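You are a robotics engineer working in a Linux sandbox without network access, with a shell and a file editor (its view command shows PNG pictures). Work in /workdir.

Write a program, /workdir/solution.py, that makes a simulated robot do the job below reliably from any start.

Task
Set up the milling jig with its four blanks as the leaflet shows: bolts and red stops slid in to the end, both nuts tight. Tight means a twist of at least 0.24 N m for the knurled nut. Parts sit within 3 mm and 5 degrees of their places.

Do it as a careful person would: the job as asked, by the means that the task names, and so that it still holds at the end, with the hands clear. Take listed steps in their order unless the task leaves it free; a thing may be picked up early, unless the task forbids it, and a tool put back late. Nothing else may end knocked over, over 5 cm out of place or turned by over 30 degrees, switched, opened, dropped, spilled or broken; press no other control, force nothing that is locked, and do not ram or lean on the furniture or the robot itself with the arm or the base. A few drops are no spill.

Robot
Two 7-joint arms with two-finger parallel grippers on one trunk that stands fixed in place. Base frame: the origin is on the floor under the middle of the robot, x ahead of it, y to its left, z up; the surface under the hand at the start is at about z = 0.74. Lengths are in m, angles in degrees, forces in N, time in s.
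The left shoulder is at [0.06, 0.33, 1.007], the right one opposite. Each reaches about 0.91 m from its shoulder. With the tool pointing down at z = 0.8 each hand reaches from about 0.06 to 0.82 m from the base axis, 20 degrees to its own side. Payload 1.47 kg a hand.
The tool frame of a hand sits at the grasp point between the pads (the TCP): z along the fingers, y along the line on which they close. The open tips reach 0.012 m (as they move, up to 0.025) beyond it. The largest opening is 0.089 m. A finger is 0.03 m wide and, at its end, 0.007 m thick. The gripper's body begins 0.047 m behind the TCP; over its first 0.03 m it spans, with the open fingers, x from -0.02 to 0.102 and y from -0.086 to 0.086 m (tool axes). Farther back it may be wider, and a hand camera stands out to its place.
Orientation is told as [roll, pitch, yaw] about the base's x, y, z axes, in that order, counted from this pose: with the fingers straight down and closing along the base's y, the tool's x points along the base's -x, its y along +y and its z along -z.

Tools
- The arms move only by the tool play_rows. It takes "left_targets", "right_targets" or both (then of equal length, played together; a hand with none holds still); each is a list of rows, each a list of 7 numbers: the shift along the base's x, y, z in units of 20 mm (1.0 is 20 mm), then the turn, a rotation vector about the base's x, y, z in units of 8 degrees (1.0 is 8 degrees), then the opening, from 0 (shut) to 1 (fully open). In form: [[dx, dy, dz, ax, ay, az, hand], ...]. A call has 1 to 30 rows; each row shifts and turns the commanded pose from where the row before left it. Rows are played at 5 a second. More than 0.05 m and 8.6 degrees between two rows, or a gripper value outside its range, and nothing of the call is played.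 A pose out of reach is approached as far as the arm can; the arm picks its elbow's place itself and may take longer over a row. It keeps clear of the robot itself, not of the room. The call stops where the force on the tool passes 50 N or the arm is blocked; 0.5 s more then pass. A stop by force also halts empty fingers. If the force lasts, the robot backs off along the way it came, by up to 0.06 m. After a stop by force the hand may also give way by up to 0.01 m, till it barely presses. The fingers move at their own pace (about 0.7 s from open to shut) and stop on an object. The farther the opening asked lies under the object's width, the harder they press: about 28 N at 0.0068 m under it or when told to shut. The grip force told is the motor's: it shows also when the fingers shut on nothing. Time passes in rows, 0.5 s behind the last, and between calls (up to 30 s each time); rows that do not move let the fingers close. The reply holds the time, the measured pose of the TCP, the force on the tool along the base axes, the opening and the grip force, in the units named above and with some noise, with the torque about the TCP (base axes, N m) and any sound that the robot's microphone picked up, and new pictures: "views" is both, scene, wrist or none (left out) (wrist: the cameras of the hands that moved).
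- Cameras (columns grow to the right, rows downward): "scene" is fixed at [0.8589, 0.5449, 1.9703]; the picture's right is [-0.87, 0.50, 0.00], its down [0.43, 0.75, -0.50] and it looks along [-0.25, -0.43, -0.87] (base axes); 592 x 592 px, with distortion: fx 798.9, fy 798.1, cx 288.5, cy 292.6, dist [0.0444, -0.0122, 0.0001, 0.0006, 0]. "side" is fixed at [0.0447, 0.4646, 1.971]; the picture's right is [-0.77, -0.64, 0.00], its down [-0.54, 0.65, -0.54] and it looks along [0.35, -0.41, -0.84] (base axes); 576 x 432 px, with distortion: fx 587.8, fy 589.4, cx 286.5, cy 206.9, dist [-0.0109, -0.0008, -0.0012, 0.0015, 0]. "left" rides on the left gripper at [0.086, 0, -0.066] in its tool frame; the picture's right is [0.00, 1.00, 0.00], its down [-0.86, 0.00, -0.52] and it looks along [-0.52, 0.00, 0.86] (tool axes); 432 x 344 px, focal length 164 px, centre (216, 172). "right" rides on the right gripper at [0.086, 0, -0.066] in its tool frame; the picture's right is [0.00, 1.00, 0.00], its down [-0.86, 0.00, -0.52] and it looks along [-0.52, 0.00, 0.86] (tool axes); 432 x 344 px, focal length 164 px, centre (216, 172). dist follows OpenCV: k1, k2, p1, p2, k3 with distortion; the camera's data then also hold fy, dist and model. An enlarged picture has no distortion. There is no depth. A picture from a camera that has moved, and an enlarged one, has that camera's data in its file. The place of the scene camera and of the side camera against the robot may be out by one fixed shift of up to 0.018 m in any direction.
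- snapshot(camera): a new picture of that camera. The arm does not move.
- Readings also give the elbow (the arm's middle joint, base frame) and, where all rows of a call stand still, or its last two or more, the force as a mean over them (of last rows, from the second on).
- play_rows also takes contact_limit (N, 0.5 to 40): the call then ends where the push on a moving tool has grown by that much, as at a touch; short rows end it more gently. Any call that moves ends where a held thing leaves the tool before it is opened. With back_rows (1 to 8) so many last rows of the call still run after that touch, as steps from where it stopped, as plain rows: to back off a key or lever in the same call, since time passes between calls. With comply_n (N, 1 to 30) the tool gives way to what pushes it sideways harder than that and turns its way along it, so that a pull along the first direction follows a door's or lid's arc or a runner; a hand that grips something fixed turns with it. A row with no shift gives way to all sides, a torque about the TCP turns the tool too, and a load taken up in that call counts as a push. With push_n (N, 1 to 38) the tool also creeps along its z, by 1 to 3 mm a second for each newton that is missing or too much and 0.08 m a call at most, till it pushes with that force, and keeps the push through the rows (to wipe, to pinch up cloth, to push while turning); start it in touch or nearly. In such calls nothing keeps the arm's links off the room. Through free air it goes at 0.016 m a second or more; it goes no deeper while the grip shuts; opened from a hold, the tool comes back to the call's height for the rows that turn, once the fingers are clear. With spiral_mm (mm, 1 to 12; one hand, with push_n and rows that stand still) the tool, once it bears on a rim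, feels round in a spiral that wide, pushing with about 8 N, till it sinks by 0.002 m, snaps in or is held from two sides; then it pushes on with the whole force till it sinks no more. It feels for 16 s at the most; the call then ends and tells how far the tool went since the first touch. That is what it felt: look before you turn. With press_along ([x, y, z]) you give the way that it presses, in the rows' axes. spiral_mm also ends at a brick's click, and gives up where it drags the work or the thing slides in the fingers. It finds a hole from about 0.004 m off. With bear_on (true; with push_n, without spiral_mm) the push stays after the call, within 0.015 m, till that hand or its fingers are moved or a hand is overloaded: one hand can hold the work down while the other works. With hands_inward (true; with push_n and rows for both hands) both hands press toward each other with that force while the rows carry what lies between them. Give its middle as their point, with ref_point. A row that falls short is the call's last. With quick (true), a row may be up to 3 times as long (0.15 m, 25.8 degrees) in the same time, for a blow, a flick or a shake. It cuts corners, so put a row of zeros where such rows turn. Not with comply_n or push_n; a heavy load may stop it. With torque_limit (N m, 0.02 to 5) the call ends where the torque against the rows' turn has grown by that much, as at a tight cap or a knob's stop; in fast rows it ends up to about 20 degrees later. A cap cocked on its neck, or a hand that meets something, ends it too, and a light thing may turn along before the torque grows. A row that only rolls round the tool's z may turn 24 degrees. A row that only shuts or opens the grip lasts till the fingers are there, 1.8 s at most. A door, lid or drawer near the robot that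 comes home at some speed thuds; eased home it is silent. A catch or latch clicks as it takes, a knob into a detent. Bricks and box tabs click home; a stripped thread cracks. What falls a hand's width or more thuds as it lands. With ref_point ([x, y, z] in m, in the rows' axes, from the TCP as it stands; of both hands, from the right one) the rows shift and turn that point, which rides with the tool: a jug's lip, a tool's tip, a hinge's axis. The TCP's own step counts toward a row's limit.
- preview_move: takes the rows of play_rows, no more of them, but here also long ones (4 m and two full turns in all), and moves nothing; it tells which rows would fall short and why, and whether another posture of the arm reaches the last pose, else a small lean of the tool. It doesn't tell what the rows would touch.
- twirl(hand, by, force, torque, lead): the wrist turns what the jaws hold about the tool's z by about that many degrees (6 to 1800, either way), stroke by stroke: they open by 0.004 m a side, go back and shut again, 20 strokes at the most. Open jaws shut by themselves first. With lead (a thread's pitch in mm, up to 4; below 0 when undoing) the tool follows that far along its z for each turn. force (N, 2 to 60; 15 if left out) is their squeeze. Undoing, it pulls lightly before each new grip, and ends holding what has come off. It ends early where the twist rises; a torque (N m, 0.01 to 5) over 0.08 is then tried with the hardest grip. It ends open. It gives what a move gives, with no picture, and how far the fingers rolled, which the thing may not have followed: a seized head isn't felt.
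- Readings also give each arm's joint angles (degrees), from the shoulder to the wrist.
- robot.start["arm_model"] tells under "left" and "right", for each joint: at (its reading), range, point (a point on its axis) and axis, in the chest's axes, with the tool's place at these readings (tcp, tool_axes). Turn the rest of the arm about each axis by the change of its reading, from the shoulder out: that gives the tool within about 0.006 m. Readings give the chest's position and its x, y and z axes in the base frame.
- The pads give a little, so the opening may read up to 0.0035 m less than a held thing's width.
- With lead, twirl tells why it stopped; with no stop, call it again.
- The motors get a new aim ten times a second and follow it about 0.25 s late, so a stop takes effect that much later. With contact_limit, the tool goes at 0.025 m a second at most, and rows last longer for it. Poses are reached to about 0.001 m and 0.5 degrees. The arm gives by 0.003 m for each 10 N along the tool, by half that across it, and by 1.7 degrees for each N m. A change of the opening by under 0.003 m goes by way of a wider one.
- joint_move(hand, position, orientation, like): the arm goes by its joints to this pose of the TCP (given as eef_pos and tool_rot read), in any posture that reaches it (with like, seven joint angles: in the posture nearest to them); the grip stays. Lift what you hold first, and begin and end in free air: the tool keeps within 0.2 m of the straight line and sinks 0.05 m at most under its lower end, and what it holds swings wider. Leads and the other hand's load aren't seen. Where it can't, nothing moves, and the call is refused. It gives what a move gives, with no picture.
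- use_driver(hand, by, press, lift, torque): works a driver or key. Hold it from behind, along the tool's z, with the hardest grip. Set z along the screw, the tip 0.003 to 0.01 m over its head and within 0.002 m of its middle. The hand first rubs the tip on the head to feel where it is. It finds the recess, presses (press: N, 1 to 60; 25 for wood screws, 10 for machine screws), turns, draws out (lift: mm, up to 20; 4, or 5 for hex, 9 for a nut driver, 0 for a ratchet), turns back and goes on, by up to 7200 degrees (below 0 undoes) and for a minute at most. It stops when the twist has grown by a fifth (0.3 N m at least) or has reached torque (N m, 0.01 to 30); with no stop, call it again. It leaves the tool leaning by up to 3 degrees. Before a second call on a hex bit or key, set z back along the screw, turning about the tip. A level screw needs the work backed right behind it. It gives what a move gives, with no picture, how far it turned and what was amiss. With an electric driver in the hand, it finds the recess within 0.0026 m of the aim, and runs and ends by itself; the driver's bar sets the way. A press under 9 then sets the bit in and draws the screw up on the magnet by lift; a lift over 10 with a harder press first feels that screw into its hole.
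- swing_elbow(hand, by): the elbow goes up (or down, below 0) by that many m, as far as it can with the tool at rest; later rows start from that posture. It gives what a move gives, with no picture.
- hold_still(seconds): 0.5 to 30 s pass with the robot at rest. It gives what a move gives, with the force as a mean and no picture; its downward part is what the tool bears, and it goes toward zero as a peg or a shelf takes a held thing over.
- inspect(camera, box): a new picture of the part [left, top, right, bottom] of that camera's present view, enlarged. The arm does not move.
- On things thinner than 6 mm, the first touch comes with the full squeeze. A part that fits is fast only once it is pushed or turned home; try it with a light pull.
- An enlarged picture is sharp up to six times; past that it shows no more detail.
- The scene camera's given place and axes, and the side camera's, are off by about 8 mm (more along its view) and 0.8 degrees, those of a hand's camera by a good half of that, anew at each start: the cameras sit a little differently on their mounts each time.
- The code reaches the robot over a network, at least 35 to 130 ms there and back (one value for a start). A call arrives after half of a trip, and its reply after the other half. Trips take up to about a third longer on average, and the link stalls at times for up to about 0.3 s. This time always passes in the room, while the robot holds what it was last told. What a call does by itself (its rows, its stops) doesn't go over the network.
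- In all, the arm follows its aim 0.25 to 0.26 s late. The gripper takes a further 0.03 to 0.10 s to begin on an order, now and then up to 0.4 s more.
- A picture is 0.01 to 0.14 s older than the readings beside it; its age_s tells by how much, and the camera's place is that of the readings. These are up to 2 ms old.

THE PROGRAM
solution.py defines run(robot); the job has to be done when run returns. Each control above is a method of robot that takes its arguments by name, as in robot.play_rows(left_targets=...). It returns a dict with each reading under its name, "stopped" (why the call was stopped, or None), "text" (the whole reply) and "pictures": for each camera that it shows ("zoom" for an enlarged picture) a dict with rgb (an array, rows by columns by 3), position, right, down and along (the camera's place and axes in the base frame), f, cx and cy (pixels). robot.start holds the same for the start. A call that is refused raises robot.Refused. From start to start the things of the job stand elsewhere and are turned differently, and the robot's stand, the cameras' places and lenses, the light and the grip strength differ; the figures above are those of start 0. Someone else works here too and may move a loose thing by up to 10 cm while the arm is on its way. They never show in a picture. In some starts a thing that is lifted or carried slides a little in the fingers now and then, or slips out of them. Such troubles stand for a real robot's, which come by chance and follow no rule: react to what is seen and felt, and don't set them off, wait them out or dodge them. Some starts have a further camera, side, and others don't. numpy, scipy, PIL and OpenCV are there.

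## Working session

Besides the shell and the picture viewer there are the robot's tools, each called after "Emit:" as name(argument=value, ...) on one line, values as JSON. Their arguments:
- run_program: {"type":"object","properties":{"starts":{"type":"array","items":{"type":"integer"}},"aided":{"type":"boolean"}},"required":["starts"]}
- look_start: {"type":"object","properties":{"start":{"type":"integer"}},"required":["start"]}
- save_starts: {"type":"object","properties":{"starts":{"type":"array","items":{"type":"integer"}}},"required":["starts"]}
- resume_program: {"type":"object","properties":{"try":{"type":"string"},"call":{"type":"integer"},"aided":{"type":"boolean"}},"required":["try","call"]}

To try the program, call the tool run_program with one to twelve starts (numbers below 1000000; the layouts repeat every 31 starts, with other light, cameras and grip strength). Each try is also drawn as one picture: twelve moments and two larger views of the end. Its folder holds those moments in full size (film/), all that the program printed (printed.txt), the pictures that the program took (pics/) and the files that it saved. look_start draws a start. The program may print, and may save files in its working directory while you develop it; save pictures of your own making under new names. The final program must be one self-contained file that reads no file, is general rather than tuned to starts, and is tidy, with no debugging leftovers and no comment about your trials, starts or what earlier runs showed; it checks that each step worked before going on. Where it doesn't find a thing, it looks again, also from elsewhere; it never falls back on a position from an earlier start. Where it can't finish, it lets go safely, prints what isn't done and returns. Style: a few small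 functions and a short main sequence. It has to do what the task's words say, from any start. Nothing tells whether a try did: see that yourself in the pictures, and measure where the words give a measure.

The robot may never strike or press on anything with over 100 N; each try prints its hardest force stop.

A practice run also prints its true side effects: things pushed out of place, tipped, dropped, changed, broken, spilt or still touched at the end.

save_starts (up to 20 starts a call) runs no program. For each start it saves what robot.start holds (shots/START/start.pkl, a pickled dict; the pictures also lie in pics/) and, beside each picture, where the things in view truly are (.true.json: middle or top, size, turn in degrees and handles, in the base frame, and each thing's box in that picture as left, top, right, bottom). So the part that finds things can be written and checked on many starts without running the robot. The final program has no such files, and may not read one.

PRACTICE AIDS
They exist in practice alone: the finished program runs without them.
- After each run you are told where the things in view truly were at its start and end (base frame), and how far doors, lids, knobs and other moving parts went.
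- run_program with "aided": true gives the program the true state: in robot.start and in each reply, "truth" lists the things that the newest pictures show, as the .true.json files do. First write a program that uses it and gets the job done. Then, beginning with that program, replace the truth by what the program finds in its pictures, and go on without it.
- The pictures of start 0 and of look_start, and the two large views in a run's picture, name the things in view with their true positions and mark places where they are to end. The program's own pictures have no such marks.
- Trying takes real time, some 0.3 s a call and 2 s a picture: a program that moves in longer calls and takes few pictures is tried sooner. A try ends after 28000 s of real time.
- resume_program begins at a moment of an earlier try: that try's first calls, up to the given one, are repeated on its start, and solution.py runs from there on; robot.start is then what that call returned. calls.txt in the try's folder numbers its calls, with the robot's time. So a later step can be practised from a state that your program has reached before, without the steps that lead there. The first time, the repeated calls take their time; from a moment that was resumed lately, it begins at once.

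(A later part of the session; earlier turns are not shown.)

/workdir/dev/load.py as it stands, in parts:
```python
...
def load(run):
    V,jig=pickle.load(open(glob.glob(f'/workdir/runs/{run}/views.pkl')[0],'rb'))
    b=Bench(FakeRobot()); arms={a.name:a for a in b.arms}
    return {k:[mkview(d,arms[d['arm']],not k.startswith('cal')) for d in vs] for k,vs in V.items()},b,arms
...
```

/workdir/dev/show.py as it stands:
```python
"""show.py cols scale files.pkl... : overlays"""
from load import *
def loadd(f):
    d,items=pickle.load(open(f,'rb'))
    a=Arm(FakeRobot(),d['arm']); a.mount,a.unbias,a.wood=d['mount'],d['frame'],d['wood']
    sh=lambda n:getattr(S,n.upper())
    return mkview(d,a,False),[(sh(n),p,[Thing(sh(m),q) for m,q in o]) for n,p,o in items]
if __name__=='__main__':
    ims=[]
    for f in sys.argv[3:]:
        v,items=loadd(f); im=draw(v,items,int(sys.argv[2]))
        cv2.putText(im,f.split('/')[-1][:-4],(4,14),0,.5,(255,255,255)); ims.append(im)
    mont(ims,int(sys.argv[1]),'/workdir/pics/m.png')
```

```bash
cd /workdir && for s in 156 161 164; do echo "=== $s"; n=$(grep -n "TROUBLE" runs/031_start$s/log.txt | grep -v slipped | head -1 | cut -d: -f1); sed -n "$((n-16)),$((n+8))p" runs/031_start$s/log.txt | grep -v "scatter\|preview" | cut -c1-330; grep calibrated runs/031_start$s/log.txt | cut -c1-220; grep PLAN runs/031_start$s/log.txt | tail -1; done
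```

```text
=== 156
  271  257   20       . play_rows {'right_targets': 8} [335.7 -31.  933.2] [-0.2 24.1 -0.2] F [ 0.7 -0.5 -0.6] M [0.01 0.   0.  ] o 0.0117 j [  23    5   17  116   14   78 -145] 
  272  259   20       . play_rows {'right_targets': 5} [336.2 -31.1 820.6] [-0.2 24.1 -0.1] F [0.  0.4 0.1] M [-0.03 -0.03 -0.03] o 0.0117 j [  23   15   17  124   12   61 -147] 
  272  260   20       fit 0 [-0.9631 -0.1571  0.    ] [-0.  0.  0.] 0.2798
  272  260   20       fit 0.05 [-6.7647  0.1944  4.83  ] [-0.  0.  0.] 0.14
  272  260   20       fit 0.12 [-0.1364 -0.0191 -0.2924] [ -0.0006 -13.2572   0.005 ] 0.2973
  272  260   20       fit 0.12 [-0.1114  0.0304 -0.3063] [ -0.0006 -13.2308   0.005 ] 0.2941
  272  260   20       fit 0.12 [-1.7904  0.0453  3.6134] [-0.      3.5444 -0.0013] 0.2639
  272  260   20    hold stop [-0.1364 -0.0191 -0.2924] [ -0.0006 -13.2572   0.005 ] [0.2798 0.14 0.2973]
  272  260   20       pic d022_hold_stop
  274  261   20       . play_rows {'right_targets': 3} [346.8 -30.5 795.2] [ 0.3 37.3  0.3] F [-0.6  1.5 -0.2] M [0.01 0.02 0.04] o 0.0117 j [  20   29   16  112   14   72 -152] 
  275  262   20       . play_rows {'right_targets': 11, 'contact_limit': 4} [346.8 -30.3 794.5] [ 0.3 37.2  0.3] F [0.  0.6 1.2] M [-0.04 -0.03  0.  ] o 0.0117 j [  20   29   16  112   14   72 -152] stopped in row 4 (right hand): TOUCH
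  275  262   20    set down [-0.2862 -0.2507  7.5716]
  275  262   20 TROUBLE something lies where a stop was to be set down
  277  265   20       . play_rows {'right_targets': 10} [306.1  50.2 930.9] [ 0.3 37.3  0. ] F [ 1.  -0.5 -0.2] M [ 0.01 -0.02 -0.03] o 0.0117 j [  24   21   23  101   19   87 -138] 
  279  267   20       . play_rows {'right_targets': 5} [307.1  50.6 821.1] [ 0.3 37.3  0. ] F [ 0.3  0.4 -1. ] M [-0.01  0.    0.01] o 0.0117 j [  27   30   20  106   17   73 -142] 
  279  268   20       fit 0 [ 0.3507 -0.1039 -0.    ] [-0.  0.  0.] 0.5291
  279  268   20       fit 0.05 [ 0.2961 -0.1506  0.0794] [-0.  0.  0.] 0.479
  279  268   20       fit 0.12 [ 0.4509 -0.3589 -0.0999] [-0.      0.0826 -0.    ] 0.406
   32   31    2 calibrated left [-2.3084  1.9488  0.4624] [ 0.2587  0.4684 -0.9942] [590.0055  49.9135] 0.005389 [0.9166 0.9069 0.9097]
   65   63    4 calibrated right [ 2.1498 -0.6743  0.1118] [-0.5647 -0.2581 -0.2706] [590.0627  49.9274] 0.03476 [0.9303 0.9053 0.8943]
  243  232   20 PLAN stop   right room  5.2 from [ 0.787 -0.227] yaw  152 lean 24 w 11 shift 0 psi 145 -> [ 0.34 -0.03] yaw    0 psi 313 ASIDE
=== 161
  294  283   15       . play_rows {'right_targets': 9, 'contact_limit': 12} [ 536.3 -187.5  812.6] [-130.9    1.2    1.9] F [ 0.3 -0.5  0. ] M [0.01 0.02 0.01] o 0.0438 j [ 29  17 -12 124   4  37 -35] stopped in row 6 (right hand): TOUCH
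  294  283   15    lowered to [-3.734  -2.3519  6.6399]
  297  286   15       . play_rows {'right_targets': 12, 'contact_limit': 20} [ 536.5 -187.4  829.3] [-130.9    1.2    1.9] F [-0.7 -0.2 -1.8] M [0.   0.01 0.01] o 0.0438 j [ 29  15 -12 123   3  40 -34] 
  298  288   15       . play_rows {'right_targets': 6} [ 539.7 -184.3  930. ] [-130.1    0.1   -0.1] F [ 0.  -0.3 -1.9] M [0.02 0.   0.  ] o 0.0438 j [ 28   8 -12 114   2  58 -35] 
  300  289   15       . play_rows {'right_targets': 3} [ 539.6 -186.   859.1] [-130.1    0.1   -0.1] F [-0.5  0.5 -2.7] M [-0.03  0.03 -0.01] o 0.0438 j [ 27  14 -11 119   4  48 -36] 
  300  290   15       fit 0 [ 2.8822 -0.1282 -0.    ] [-0. -0.  0.] 0.08578
  300  290   15       fit 0.05 [ 7.1407 -0.1373 11.6374] [-0. -0.  0.] 0.06752
  300  290   15       fit 0.12 [  8.8536   0.785  -16.0761] [ -2.2546 -11.8054  21.1538] 0.07151
  300  290   16       fit 0.12 [-2.5458  0.2958 -1.3686] [ -2.2104  11.9204 -21.3375] 0.03899
  300  290   16       fit 0.12 [-1.5383 -0.0331  0.3422] [ -1.5286  10.0118 -17.7178] 0.04461
  300  290   16    hold liner [ 2.8822 -0.1282 -0.    ] [-0. -0.  0.] [0.08578 0.06752 0.07151]
  300  290   16       pic d024_hold_liner
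  300  290   16 TROUBLE a liner isn't seen in the fingers
  303  293   16       . play_rows {'right_targets': 9} [ 369.6 -130.4  931. ] [-130.1    0.1   -0. ] F [ 0.5 -0.3 -1.1] M [ 0.01 -0.01 -0.01] o 0.0438 j [ 34 -17  -1 141   0  56 -17] 
  304  295   16       . play_rows {'right_targets': 5} [ 369.6 -130.3  821.1] [-130.1    0.1   -0. ] F [ 0.8 -1.5 -2.3] M [ 0.01 -0.03 -0.01] o 0.0438 j [ 34  -4  -1 149   0  35 -17] 
  304  295   16       fit 0 [3.117  0.0911 0.    ] [-0. -0. -0.] 0.08689
  304  295   16       fit 0.05 [-11.7043  -0.0087  11.256 ] [-0. -0. -0.] 0.06606
  304  295   16       fit 0.12 [-1.6471  0.1602 -2.1714] [ -2.2304  11.9708 -21.4349] 0.03943
   33   32    2 calibrated left [-2.767   2.8161 -3.0229] [ 0.0488 -0.1128 -0.4378] [540.184  -50.0053] 0.07467 [0.9078 0.8572 0.8918]
   67   62    4 calibrated right [ 2.8092 -0.7528  0.5526] [ 0.1208  0.0628 -0.221 ] [540.1441 -49.9805] 0.03423 [0.9114 0.8937 0.9173]
  254  238   15 PLAN liner  right room  7.0 from [0.372 0.071] yaw -120 lean  0 w 44 shift 0 psi 188 -> [ 0.54  -0.185] yaw -130 psi 213 
=== 164
  185  178   13    measure stop [ 0.2019 -1.201   0.    ] -1.48 0.6506
  185  178   13       pic d012_measure_stop
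  185  178   13 PLAN stop   left  room  7.0 from [0.724 0.067] yaw  138 lean 12 w 16 shift 0 psi 158 -> [0.42 0.06] yaw  -90 psi 308 ASIDE
  187  179   13       . play_rows {'right_targets': 20} [536.7 164.1 915.1] [-3.5 -0.1 -0.5] F [-0.1 -0.3 -0.6] M [0.03 0.01 0.02] o 0.0217 j [  44   80  -26   -4   26  104 -131] 
  187  179   13         | right hand out of reach, approached as far as the arm can: row 2 (row 2: joint 4 at its end (1 is at the shoulder); short by 0.034 m and 4.0 degrees)
  188  180   13       . play_rows {'right_targets': 20} [536.7 162.3 915.9] [-3.9  0.  -1. ] F [ 0.3 -0.8 -0.6] M [ 0.   -0.02 -0.01] o 0.0217 j [  44   79  -26   -3   25  104 -130] 
  188  180   13         | right hand out of reach, approached as far as the arm can: row 1 (row 1: joint 4 at its end (1 is at the shoulder); short by 0.015 m and 2.0 degrees)
  188  180   13       . play_rows {'right_targets': 19} [537.  160.4 916.3] [-4.   0.1 -1. ] F [0.  0.9 0. ] M [ 0.02  0.   -0.01] o 0.0217 j [  44   80  -26   -4   25  105 -130] 
  188  180   13         | right hand out of reach, approached as far as the arm can: row 1 (row 1: joint 4 at its end (1 is at the shoulder); short by 0.018 m and 2.0 degrees)
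  189  181   13       . play_rows {'right_targets': 19} [536.8 159.5 917.4] [-4.5  0.1 -1. ] F [-0.1  0.5  0.2] M [-0.03 -0.01  0.01] o 0.0217 j [  44   80  -26   -4   26  105 -130] 
  189  181   13         | right hand out of reach, approached as far as the arm can: row 1 (row 1: joint 4 at its end (1 is at the shoulder); short by 0.017 m and 2.0 degrees)
  189  181   13 TROUBLE the right hand doesn't get to its place
  190  181   13       . play_rows {'right_targets': 2} [536.2 159.4 944.8] [-4.5  0.2 -1.1] F [0.2 0.5 1.3] M [0.   0.   0.06] o 0.0217 j [  46   74  -26    2   25  105 -131] 
  190  182   13    gone []
  190  182   13 missing []
  190  183   14 PLAN stop   left  room  7.0 from [0.724 0.067] yaw  138 lean 12 w 16 shift 0 psi 158 -> [0.42 0.06] yaw  -90 psi 308 ASIDE
  192  184   14       . play_rows {'right_targets': 19} [535.  149.2 945.5] [-5.5  0.2 -1. ] F [-0.5 -0.2  0. ] M [ 0.03 -0.02  0.02] o 0.0217 j [  44   77  -25   -4   25  108 -129] 
  192  184   14         | right hand out of reach, approached as far as the arm can: row 1 (row 1: joint 4 at its end (1 is at the shoulder); short by 0.008 m and 1.0 degrees)
   34   31    2 calibrated left [-6.6046 -0.3289  2.4464] [ 0.3134 -0.0185  0.1045] [589.9862 100.3966] 0.002365 [0.9067 0.8865 0.8804]
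   67   68    4 calibrated right [-2.4987 -1.3008 -8.0783] [ 0.5212 -0.1208 -0.0122] [590.0437 100.3722] 0.02409 [0.9086 0.8931 0.884]
  269  265   21 PLAN stop   left  room  7.0 from [0.724 0.067] yaw  138 lean 12 w 16 shift 0 psi 158 -> [0.42 0.06] yaw  -90 psi 308 ASIDE
```

```bash
cd /workdir && grep -v "scatter\|preview\| fit \|pic d" runs/031_start164/log.txt | awk '$1>=150 && $1<=190' | cut -c1-260; python - <<'E'
import pickle,glob
f=sorted(glob.glob('/workdir/shots/*/start.pkl'))[0]
d=pickle.load(open(f,'rb'))
for j in d['arm_model']['right']['joints'] if 'joints' in d['arm_model']['right'] else d['arm_model']['right'].items(): print(j)
print({k:v for k,v in d['arm_model']['right'].items() if k!='joints'})
E
```

```text
  151  149   12       . play_rows {'right_targets': 5} [589.4   7.  912.5] [-159.5   -0.3    0.1] F [-0.4  0.4  0.2] M [ 0.02 -0.02  0.04] o 0.02 j [ 18  36  20  78 -12  68  19] 
  151  150   12    measure bolt [-0.2584 -0.6347  0.    ] -12 0.6864
  151  150   12 PLAN stop   right room  7.0 from [ 0.547 -0.202] yaw    5 lean  0 w 11 shift 0 psi 350 -> [0.554 0.19 ] yaw    0 psi 313 
  157  154   12       . play_rows {'right_targets': 23} [ 534.5 -203.   912.9] [5.4 0.1 0.1] F [-0.1  1.1  0.2] M [ 0.   -0.02 -0.02] o 0.0207 j [ -27   10   44  117   -8   56 -164] 
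  157  155   13    gone []
  158  155   13       . play_rows {'right_targets': 2} [ 534.  -203.8  912.1] [5.4 0.1 0.1] F [-0.1  0.4 -0.4] M [ 0.03 -0.05 -0.02] o 0.0207 j [ -27   10   44  117   -8   56 -164] 
  160  156   13       . play_rows {'right_targets': 5} [ 532.4 -204.1  824.1] [5.4 0.2 0.1] F [-0.6 -0.7 -0.6] M [-0.01  0.02 -0.02] o 0.0207 j [ -26   21   42  122  -20   44 -156] 
  160  157   13    measure stop [ 0.7008 -0.2622  0.    ] 0.1556 0.7182
  161  158   13       . play_rows {'right_targets': 2} [ 533.5 -203.7  809. ] [ 5.5 -0.2  0. ] F [ 0.1  0.5 -0.3] M [ 0.02 -0.04  0.01] o 0.0207 j [ -25   22   41  123  -22   42 -155] 
  164  159   13       . play_rows {'right_targets': 14, 'contact_limit': 3} [ 534.6 -203.5  789. ] [ 5.5 -0.2  0. ] F [0.3 0.4 0.3] M [-0.01  0.   -0.03] o 0.0207 j [ -23   25   39  123  -25   40 -153] 
  165  160   13       . play_rows {'right_targets': 1} [ 534.6 -203.5  789.1] [ 5.4 -0.2 -0.1] F [-1.   0.1  0. ] M [-0.03  0.   -0.03] o 0.0115 j [ -23   25   39  123  -25   40 -153] 
  169  164   13       . play_rows {'right_targets': 17} [490.1 190.  931.7] [-0.2 -0.3 -0. ] F [ 1.  -0.3 -0.7] M [ 0.01 -0.01 -0.01] o 0.0115 j [  31   52   40   55  -31   82 -117] 
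  171  165   13       . play_rows {'right_targets': 5} [489.9 191.2 841.3] [-0.2 -0.4  0. ] F [-0.1 -0.4 -0.7] M [-0.01  0.    0.05] o 0.0115 j [  29   55   38   64  -33   70 -114] 
  171  166   13    hold stop [ 0.0947 -0.2574  0.    ] [0. 0. 0.] [0.5402 0.5064 0.4445]
  171  166   13    jig [ 0.4222 -0.0049  0.3979] -0.1124 0.8183
  172  167   13       . play_rows {'right_targets': 2} [489.4 190.5 815.1] [-0.2 -0.3 -0. ] F [ 1.  -0.9 -0.2] M [ 0.04 -0.03 -0.03] o 0.0115 j [  29   57   37   66  -34   67 -114] 
  174  168   13       . play_rows {'right_targets': 10, 'contact_limit': 2.5} [490.3 191.3 808.8] [-0.2 -0.4  0. ] F [ 0.2 -0.3 -0.4] M [ 0.04 -0.03 -0.02] o 0.0115 j [  29   57   37   66  -34   67 -114] stopped in row 7 (right hand): TOUCH
  174  168   13    apron [ 0.0589  0.0755 -0.6971]
  176  170   13       . play_rows {'right_targets': 5} [490.7 190.7 808.9] [-0.2 -0.4  0.1] F [-0.2  1.5  1. ] M [ 0.01 -0.01  0.02] o 0.0115 j [  29   57   37   66  -34   67 -114] 
  182  174   13       . play_rows {'right_targets': 18, 'contact_limit': 7} [541.7 190.5 809.1] [-0.2  0.1 -0.2] F [-1.4 -0.4  0.3] M [ 0.05  0.01 -0.02] o 0.0115 j [  34   67   35   44  -33   76 -122] stopped in row 18 (right hand): TOUCH
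  182  174   13    slid to [ 1.0716 -0.0261 -0.3971]
  183  175   13       . play_rows {'right_targets': 1} [541.8 191.4 808.4] [-0.2 -0.3 -0.4] F [-0.9  0.4  0.8] M [ 0.03 -0.03  0.01] o 0.0217 j [  34   67   35   45  -33   75 -122] 
  185  177   13       . play_rows {'right_targets': 5} [541.1 189.7 909.6] [-0.2 -0.6 -0.1] F [ 0.2  0.2 -0.5] M [0.01 0.02 0.  ] o 0.0217 j [  51   69  -22   20   20   92 -136] 
  185  178   13    measure stop [ 0.2019 -1.201   0.    ] -1.48 0.6506
  185  178   13 PLAN stop   left  room  7.0 from [0.724 0.067] yaw  138 lean 12 w 16 shift 0 psi 158 -> [0.42 0.06] yaw  -90 psi 308 ASIDE
  187  179   13       . play_rows {'right_targets': 20} [536.7 164.1 915.1] [-3.5 -0.1 -0.5] F [-0.1 -0.3 -0.6] M [0.03 0.01 0.02] o 0.0217 j [  44   80  -26   -4   26  104 -131] 
  187  179   13         | right hand out of reach, approached as far as the arm can: row 2 (row 2: joint 4 at its end (1 is at the shoulder); short by 0.034 m and 4.0 degrees)
  188  180   13       . play_rows {'right_targets': 20} [536.7 162.3 915.9] [-3.9  0.  -1. ] F [ 0.3 -0.8 -0.6] M [ 0.   -0.02 -0.01] o 0.0217 j [  44   79  -26   -3   25  104 -130] 
  188  180   13         | right hand out of reach, approached as far as the arm can: row 1 (row 1: joint 4 at its end (1 is at the shoulder); short by 0.015 m and 2.0 degrees)
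  188  180   13       . play_rows {'right_targets': 19} [537.  160.4 916.3] [-4.   0.1 -1. ] F [0.  0.9 0. ] M [ 0.02  0.   -0.01] o 0.0217 j [  44   80  -26   -4   25  105 -130] 
  188  180   13         | right hand out of reach, approached as far as the arm can: row 1 (row 1: joint 4 at its end (1 is at the shoulder); short by 0.018 m and 2.0 degrees)
  189  181   13       . play_rows {'right_targets': 19} [536.8 159.5 917.4] [-4.5  0.1 -1. ] F [-0.1  0.5  0.2] M [-0.03 -0.01  0.01] o 0.0217 j [  44   80  -26   -4   26  105 -130] 
  189  181   13         | right hand out of reach, approached as far as the arm can: row 1 (row 1: joint 4 at its end (1 is at the shoulder); short by 0.017 m and 2.0 degrees)
  189  181   13 TROUBLE the right hand doesn't get to its place
  190  181   13       . play_rows {'right_targets': 2} [536.2 159.4 944.8] [-4.5  0.2 -1.1] F [0.2 0.5 1.3] M [0.   0.   0.06] o 0.0217 j [  46   74  -26    2   25  105 -131] 
  190  182   13    gone []
  190  182   13 missing []
  190  183   14 PLAN stop   left  room  7.0 from [0.724 0.067] yaw  138 lean 12 w 16 shift 0 psi 158 -> [0.42 0.06] yaw  -90 psi 308 ASIDE
('at', [78.69, -23.17, -66.18, 119.86, -22.34, 71.33, -158.18])
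('range', [[-175.0, 175.0], [-116.0, 118.0], [-175.0, 175.0], [-3.0, 181.0], [-175.0, 175.0], [-95.0, 178.0], [-175.0, 175.0]])
('point', [[0.06, -0.33, 0.0], [0.06, -0.33, 0.0], [0.0374, -0.4431, 0.2694], [0.0883, -0.4334, 0.2777], [0.4218, -0.3315, 0.236], [0.4218, -0.3315, 0.236], [0.4923, -0.3032, 0.1391]])
('axis', [[0.0, 0.0, 1.0], [-0.9806, 0.1961, 0.0], [-0.0772, -0.3859, 0.9193], [-0.2311, 0.9039, 0.36], [0.8795, 0.3523, -0.32], [-0.3719, 0.9283, -0.0001], [0.0002, 0.0, -1.0]])
('slides', [False, False, False, False, False, False, False])
('tcp', [0.4924, -0.3032, -0.0107])
('tool_axes', [[-1.0, -0.0003, -0.0002], [-0.0003, 1.0, 0.0], [0.0002, 0.0, -1.0]])
{'at': [78.69, -23.17, -66.18, 119.86, -22.34, 71.33, -158.18], 'range': [[-175.0, 175.0], [-116.0, 118.0], [-175.0, 175.0], [-3.0, 181.0], [-175.0, 175.0], [-95.0, 178.0], [-175.0, 175.0]], 'point': [[0.06, -0.33, 0.0], [0.06, -0.33, 0.0], [0.0374, -0.4431, 0.2694], [0.0883, -0.4334, 0.2777], [0.4218, -0.3315, 0.236], [0.4218, -0.3315, 0.236], [0.4923, -0.3032, 0.1391]], 'axis': [[0.0, 0.0, 1.0], [-0.9806, 0.1961, 0.0], [-0.0772, -0.3859, 0.9193], [-0.2311, 0.9039, 0.36], [0.8795, 0.3523, -0.32], [-0.3719, 0.9283, -0.0001], [0.0002, 0.0, -1.0]], 'slides': [False, False, False, False, False, False, False], 'tcp': [0.4924, -0.3032, -0.0107], 'tool_axes': [[-1.0, -0.0003, -0.0002], [-0.0003, 1.0, 0.0], [0.0002, 0.0, -1.0]]}
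```

```bash
cd /workdir/dev && ls ../runs/031_start156/d02*; python show.py 3 1.3 ../runs/031_start156/d021*.pkl ../runs/031_start156/d022*.pkl ../runs/031_start156/d023*.pkl ../runs/031_start161/d022*.pkl ../runs/031_start161/d023*.pkl ../runs/031_start161/d024*.pkl; ls -la pics/m.png ../pics/m.png; cd ..; grep -v "scatter\|preview\|pic d" runs/031_start161/log.txt | awk '$1>=254 && $1<=297' | cut -c1-250
```

```text
../runs/031_start156/d020_measure_stop.pkl
../runs/031_start156/d021_measure_stop.pkl
../runs/031_start156/d022_hold_stop.pkl
../runs/031_start156/d023_hold_stop.pkl
../runs/031_start156/d024_hold_stop.pkl
../runs/031_start156/d025_hold_stop.pkl
../runs/031_start156/d026_hold_stop.pkl
../runs/031_start156/d027_hold_stop.pkl
../runs/031_start156/d028_hold_stop.pkl
../runs/031_start156/d029_hold_stop.pkl
-rw-r--r-- 1 agent agent 1484154 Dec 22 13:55 ../pics/m.png
  254  238   15       . play_rows {'right_targets': 5} [507.6 -48.7 902.9] [-168.2    0.2    1.2] F [0.  0.6 0.3] M [ 0.02 -0.01  0.  ] o 0.0259 j [ 41  15  -9 109   1  56  20] 
  254  238   15    measure pin [ 0.5789 -0.2448  0.    ] 7.8e-19 0.7719
  254  238   15 PLAN liner  right room  7.0 from [0.372 0.071] yaw -120 lean  0 w 44 shift 0 psi 188 -> [ 0.54  -0.185] yaw -130 psi 213 
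  257  240   15       . play_rows {'right_targets': 10} [371.7  71.9 911.6] [-120.1    0.     0.4] F [ 0.9 -0.2  0.1] M [ 0.06  0.   -0.01] o 0.0539 j [ 49  10   4 114  -1  56  -7] 
  257  241   15    gone []
  259  242   15       . play_rows {'right_targets': 2} [372.   71.6 911.7] [-120.1    0.3   -0.1] F [0.2 0.3 0.2] M [ 0.01  0.02 -0.01] o 0.0539 j [ 48  10   4 114  -1  56  -7] 
  260  243   15       . play_rows {'right_targets': 5} [371.6  70.9 817.9] [-119.6   -0.    -0.1] F [ 0.2  0.3 -0.1] M [0.   0.01 0.  ] o 0.0539 j [ 48  19   4 119  -2  42  -7] 
  260  243   15    measure liner [ 0.0855 -0.2186  0.    ] 0 0.8689
  261  244   15       . play_rows {'right_targets': 2} [371.7  71.2 799.4] [-120.1   -0.    -0.1] F [0.1 0.2 0.4] M [ 0.04  0.02 -0.02] o 0.0539 j [ 48  21   4 119  -2  40  -6] 
  264  246   15       . play_rows {'right_targets': 9, 'contact_limit': 3} [372.7  70.8 785.5] [-120.1   -0.    -0.1] F [ 0.5  0.3 -0.5] M [ 0.01  0.02 -0.02] o 0.0539 j [ 48  23   4 120  -2  38  -6] 
  266  248   15       . play_rows {'right_targets': 1} [372.7  71.1 785.9] [-120.1    0.1   -0.1] F [-0.7  0.  -0.4] M [ 0.02 -0.06 -0.01] o 0.0438 j [ 48  23   4 120  -2  38  -6] 
  269  252   15       . play_rows {'right_targets': 15} [ 541.2 -185.7  930. ] [-130.1    0.2   -0.1] F [ 0.1  0.1 -0.9] M [ 0.01  0.01 -0.04] o 0.0438 j [ 25   8  -9 113   2  58 -34] 
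  270  254   15       . play_rows {'right_targets': 3} [ 540.3 -185.4  859.7] [-130.1    0.2   -0.1] F [ 0.3  0.1 -2.4] M [ 0.03  0.01 -0.02] o 0.0438 j [ 30  14 -13 119   4  48 -36] 
  270  254   15       fit 0 [ 0.6102  0.3596 -0.    ] [ 0.  0. -0.] 0.8407
  270  254   15       fit 0.05 [0.2122 0.3592 0.4259] [ 0.  0. -0.] 0.7908
  270  254   15       fit 0.12 [-0.4226  0.3416  0.6268] [-0.0008  0.3702 -0.6386] 0.7304
  270  254   15       fit 0.12 [-0.4224  0.3416  0.6267] [-0.0008  0.37   -0.6384] 0.7304
  270  254   15       fit 0.12 [-0.0385  0.2986  0.8199] [-0.0228 -1.1205  1.9338] 0.6004
  270  254   15    hold liner [ 0.6102  0.3596 -0.    ] [ 0.  0. -0.] [0.8407 0.7908 0.7304]
  270  254   15    jig [ 0.2252 -0.2331  0.0592] -0.1339 0.8232
  272  256   15       . play_rows {'right_targets': 2} [ 540.1 -185.3  830.1] [-130.1    0.2   -0.1] F [ 0.1 -0.7 -1.8] M [0.01 0.02 0.  ] o 0.0438 j [ 29  17 -13 120   6  43 -37] 
  274  259   15       . play_rows {'right_targets': 17, 'contact_limit': 12} [ 540.2 -184.6  824. ] [-130.1    0.2   -0.1] F [-0.4 -0.5 -1.8] M [-0.01 -0.03  0.01] o 0.0438 j [ 29  18 -12 120   6  42 -37] stopped in row 10 (right hand): TOUCH
  274  259   15    lowered to [ 0.166   0.5481 18.0399]
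  276  261   15       . play_rows {'right_targets': 17, 'contact_limit': 12} [ 540.1 -184.3  821.6] [-130.1    0.1   -0.1] F [-2.  -0.9 -0.4] M [-0.04  0.05 -0.02] o 0.0438 j [ 29  18 -12 120   6  42 -37] stopped in row 6 (right hand): TOUCH
  276  261   15    lowered to [ 0.066   0.8481 15.6399]
  277  262   15       . play_rows {'right_targets': 2} [ 541.2 -185.6  830.3] [-130.1    0.2   -0.1] F [-0.3 -0.5 -2.4] M [-0.02  0.   -0.02] o 0.0438 j [ 29  17 -12 120   6  43 -37] 
  280  265   15       . play_rows {'right_targets': 17, 'contact_limit': 12} [ 540.1 -185.5  819.9] [-130.1    0.2   -0.1] F [ 1.  -0.8 -1.7] M [ 0.   -0.02  0.02] o 0.0438 j [ 28  18 -12 120   6  42 -37] stopped in row 10 (right hand): TOUCH
  280  265   15    lowered to [ 0.066  -0.3519 13.9399]
  292  281   15       . play_rows {'right_targets': 2, 'push_n': 12, 'spiral_mm': 3, 'press_along': [0, 0, -1]} [ 536.2 -187.4  812.6] [-130.9    1.2    2. ] F [ 0.2 -0.6  0.1] M [-0.01 -0.02 -0.01] o 0.0438 j [ 29  17 -12 124   4  37 -35] stopped in
  292  281   15         | the right tool went since the first touch: [-0.0039, -0.0025, -0.007]
  292  281   15    SPIRAL to [-3.834  -2.2519  6.6399]
  294  283   15       . play_rows {'right_targets': 9, 'contact_limit': 12} [ 536.3 -187.5  812.6] [-130.9    1.2    1.9] F [ 0.3 -0.5  0. ] M [0.01 0.02 0.01] o 0.0438 j [ 29  17 -12 124   4  37 -35] stopped in row 6 (right hand): TOUCH
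  294  283   15    lowered to [-3.734  -2.3519  6.6399]
  297  286   15       . play_rows {'right_targets': 12, 'contact_limit': 20} [ 536.5 -187.4  829.3] [-130.9    1.2    1.9] F [-0.7 -0.2 -1.8] M [0.   0.01 0.01] o 0.0438 j [ 29  15 -12 123   3  40 -34] Traceback (most recent call last):
  File "/workdir/dev/show.py", line 11, in <module>
    v,items=loadd(f); im=draw(v,items,int(sys.argv[2]))
                                      ~~~^^^^^^^^^^^^^
ValueError: invalid literal for int() with base 10: '1.3'
ls: cannot access 'pics/m.png': No such file or directory
```

```bash
cd /workdir/dev && cat show.py; python show.py 3 1 ../runs/031_start156/d021*.pkl ../runs/031_start156/d022*.pkl ../runs/031_start156/d023*.pkl ../runs/031_start161/d022*.pkl ../runs/031_start161/d023*.pkl ../runs/031_start161/d024*.pkl
```

```text
"""show.py cols scale files.pkl... : overlays"""
from load import *
def loadd(f):
    d,items=pickle.load(open(f,'rb'))
    a=Arm(FakeRobot(),d['arm']); a.mount,a.unbias,a.wood=d['mount'],d['frame'],d['wood']
    sh=lambda n:getattr(S,n.upper())
    return mkview(d,a,False),[(sh(n),p,[Thing(sh(m),q) for m,q in o]) for n,p,o in items]
if __name__=='__main__':
    ims=[]
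    for f in sys.argv[3:]:
        v,items=loadd(f); im=draw(v,items,int(sys.argv[2]))
        cv2.putText(im,f.split('/')[-1][:-4],(4,14),0,.5,(255,255,255)); ims.append(im)
    mont(ims,int(sys.argv[1]),'/workdir/pics/m.png')
```

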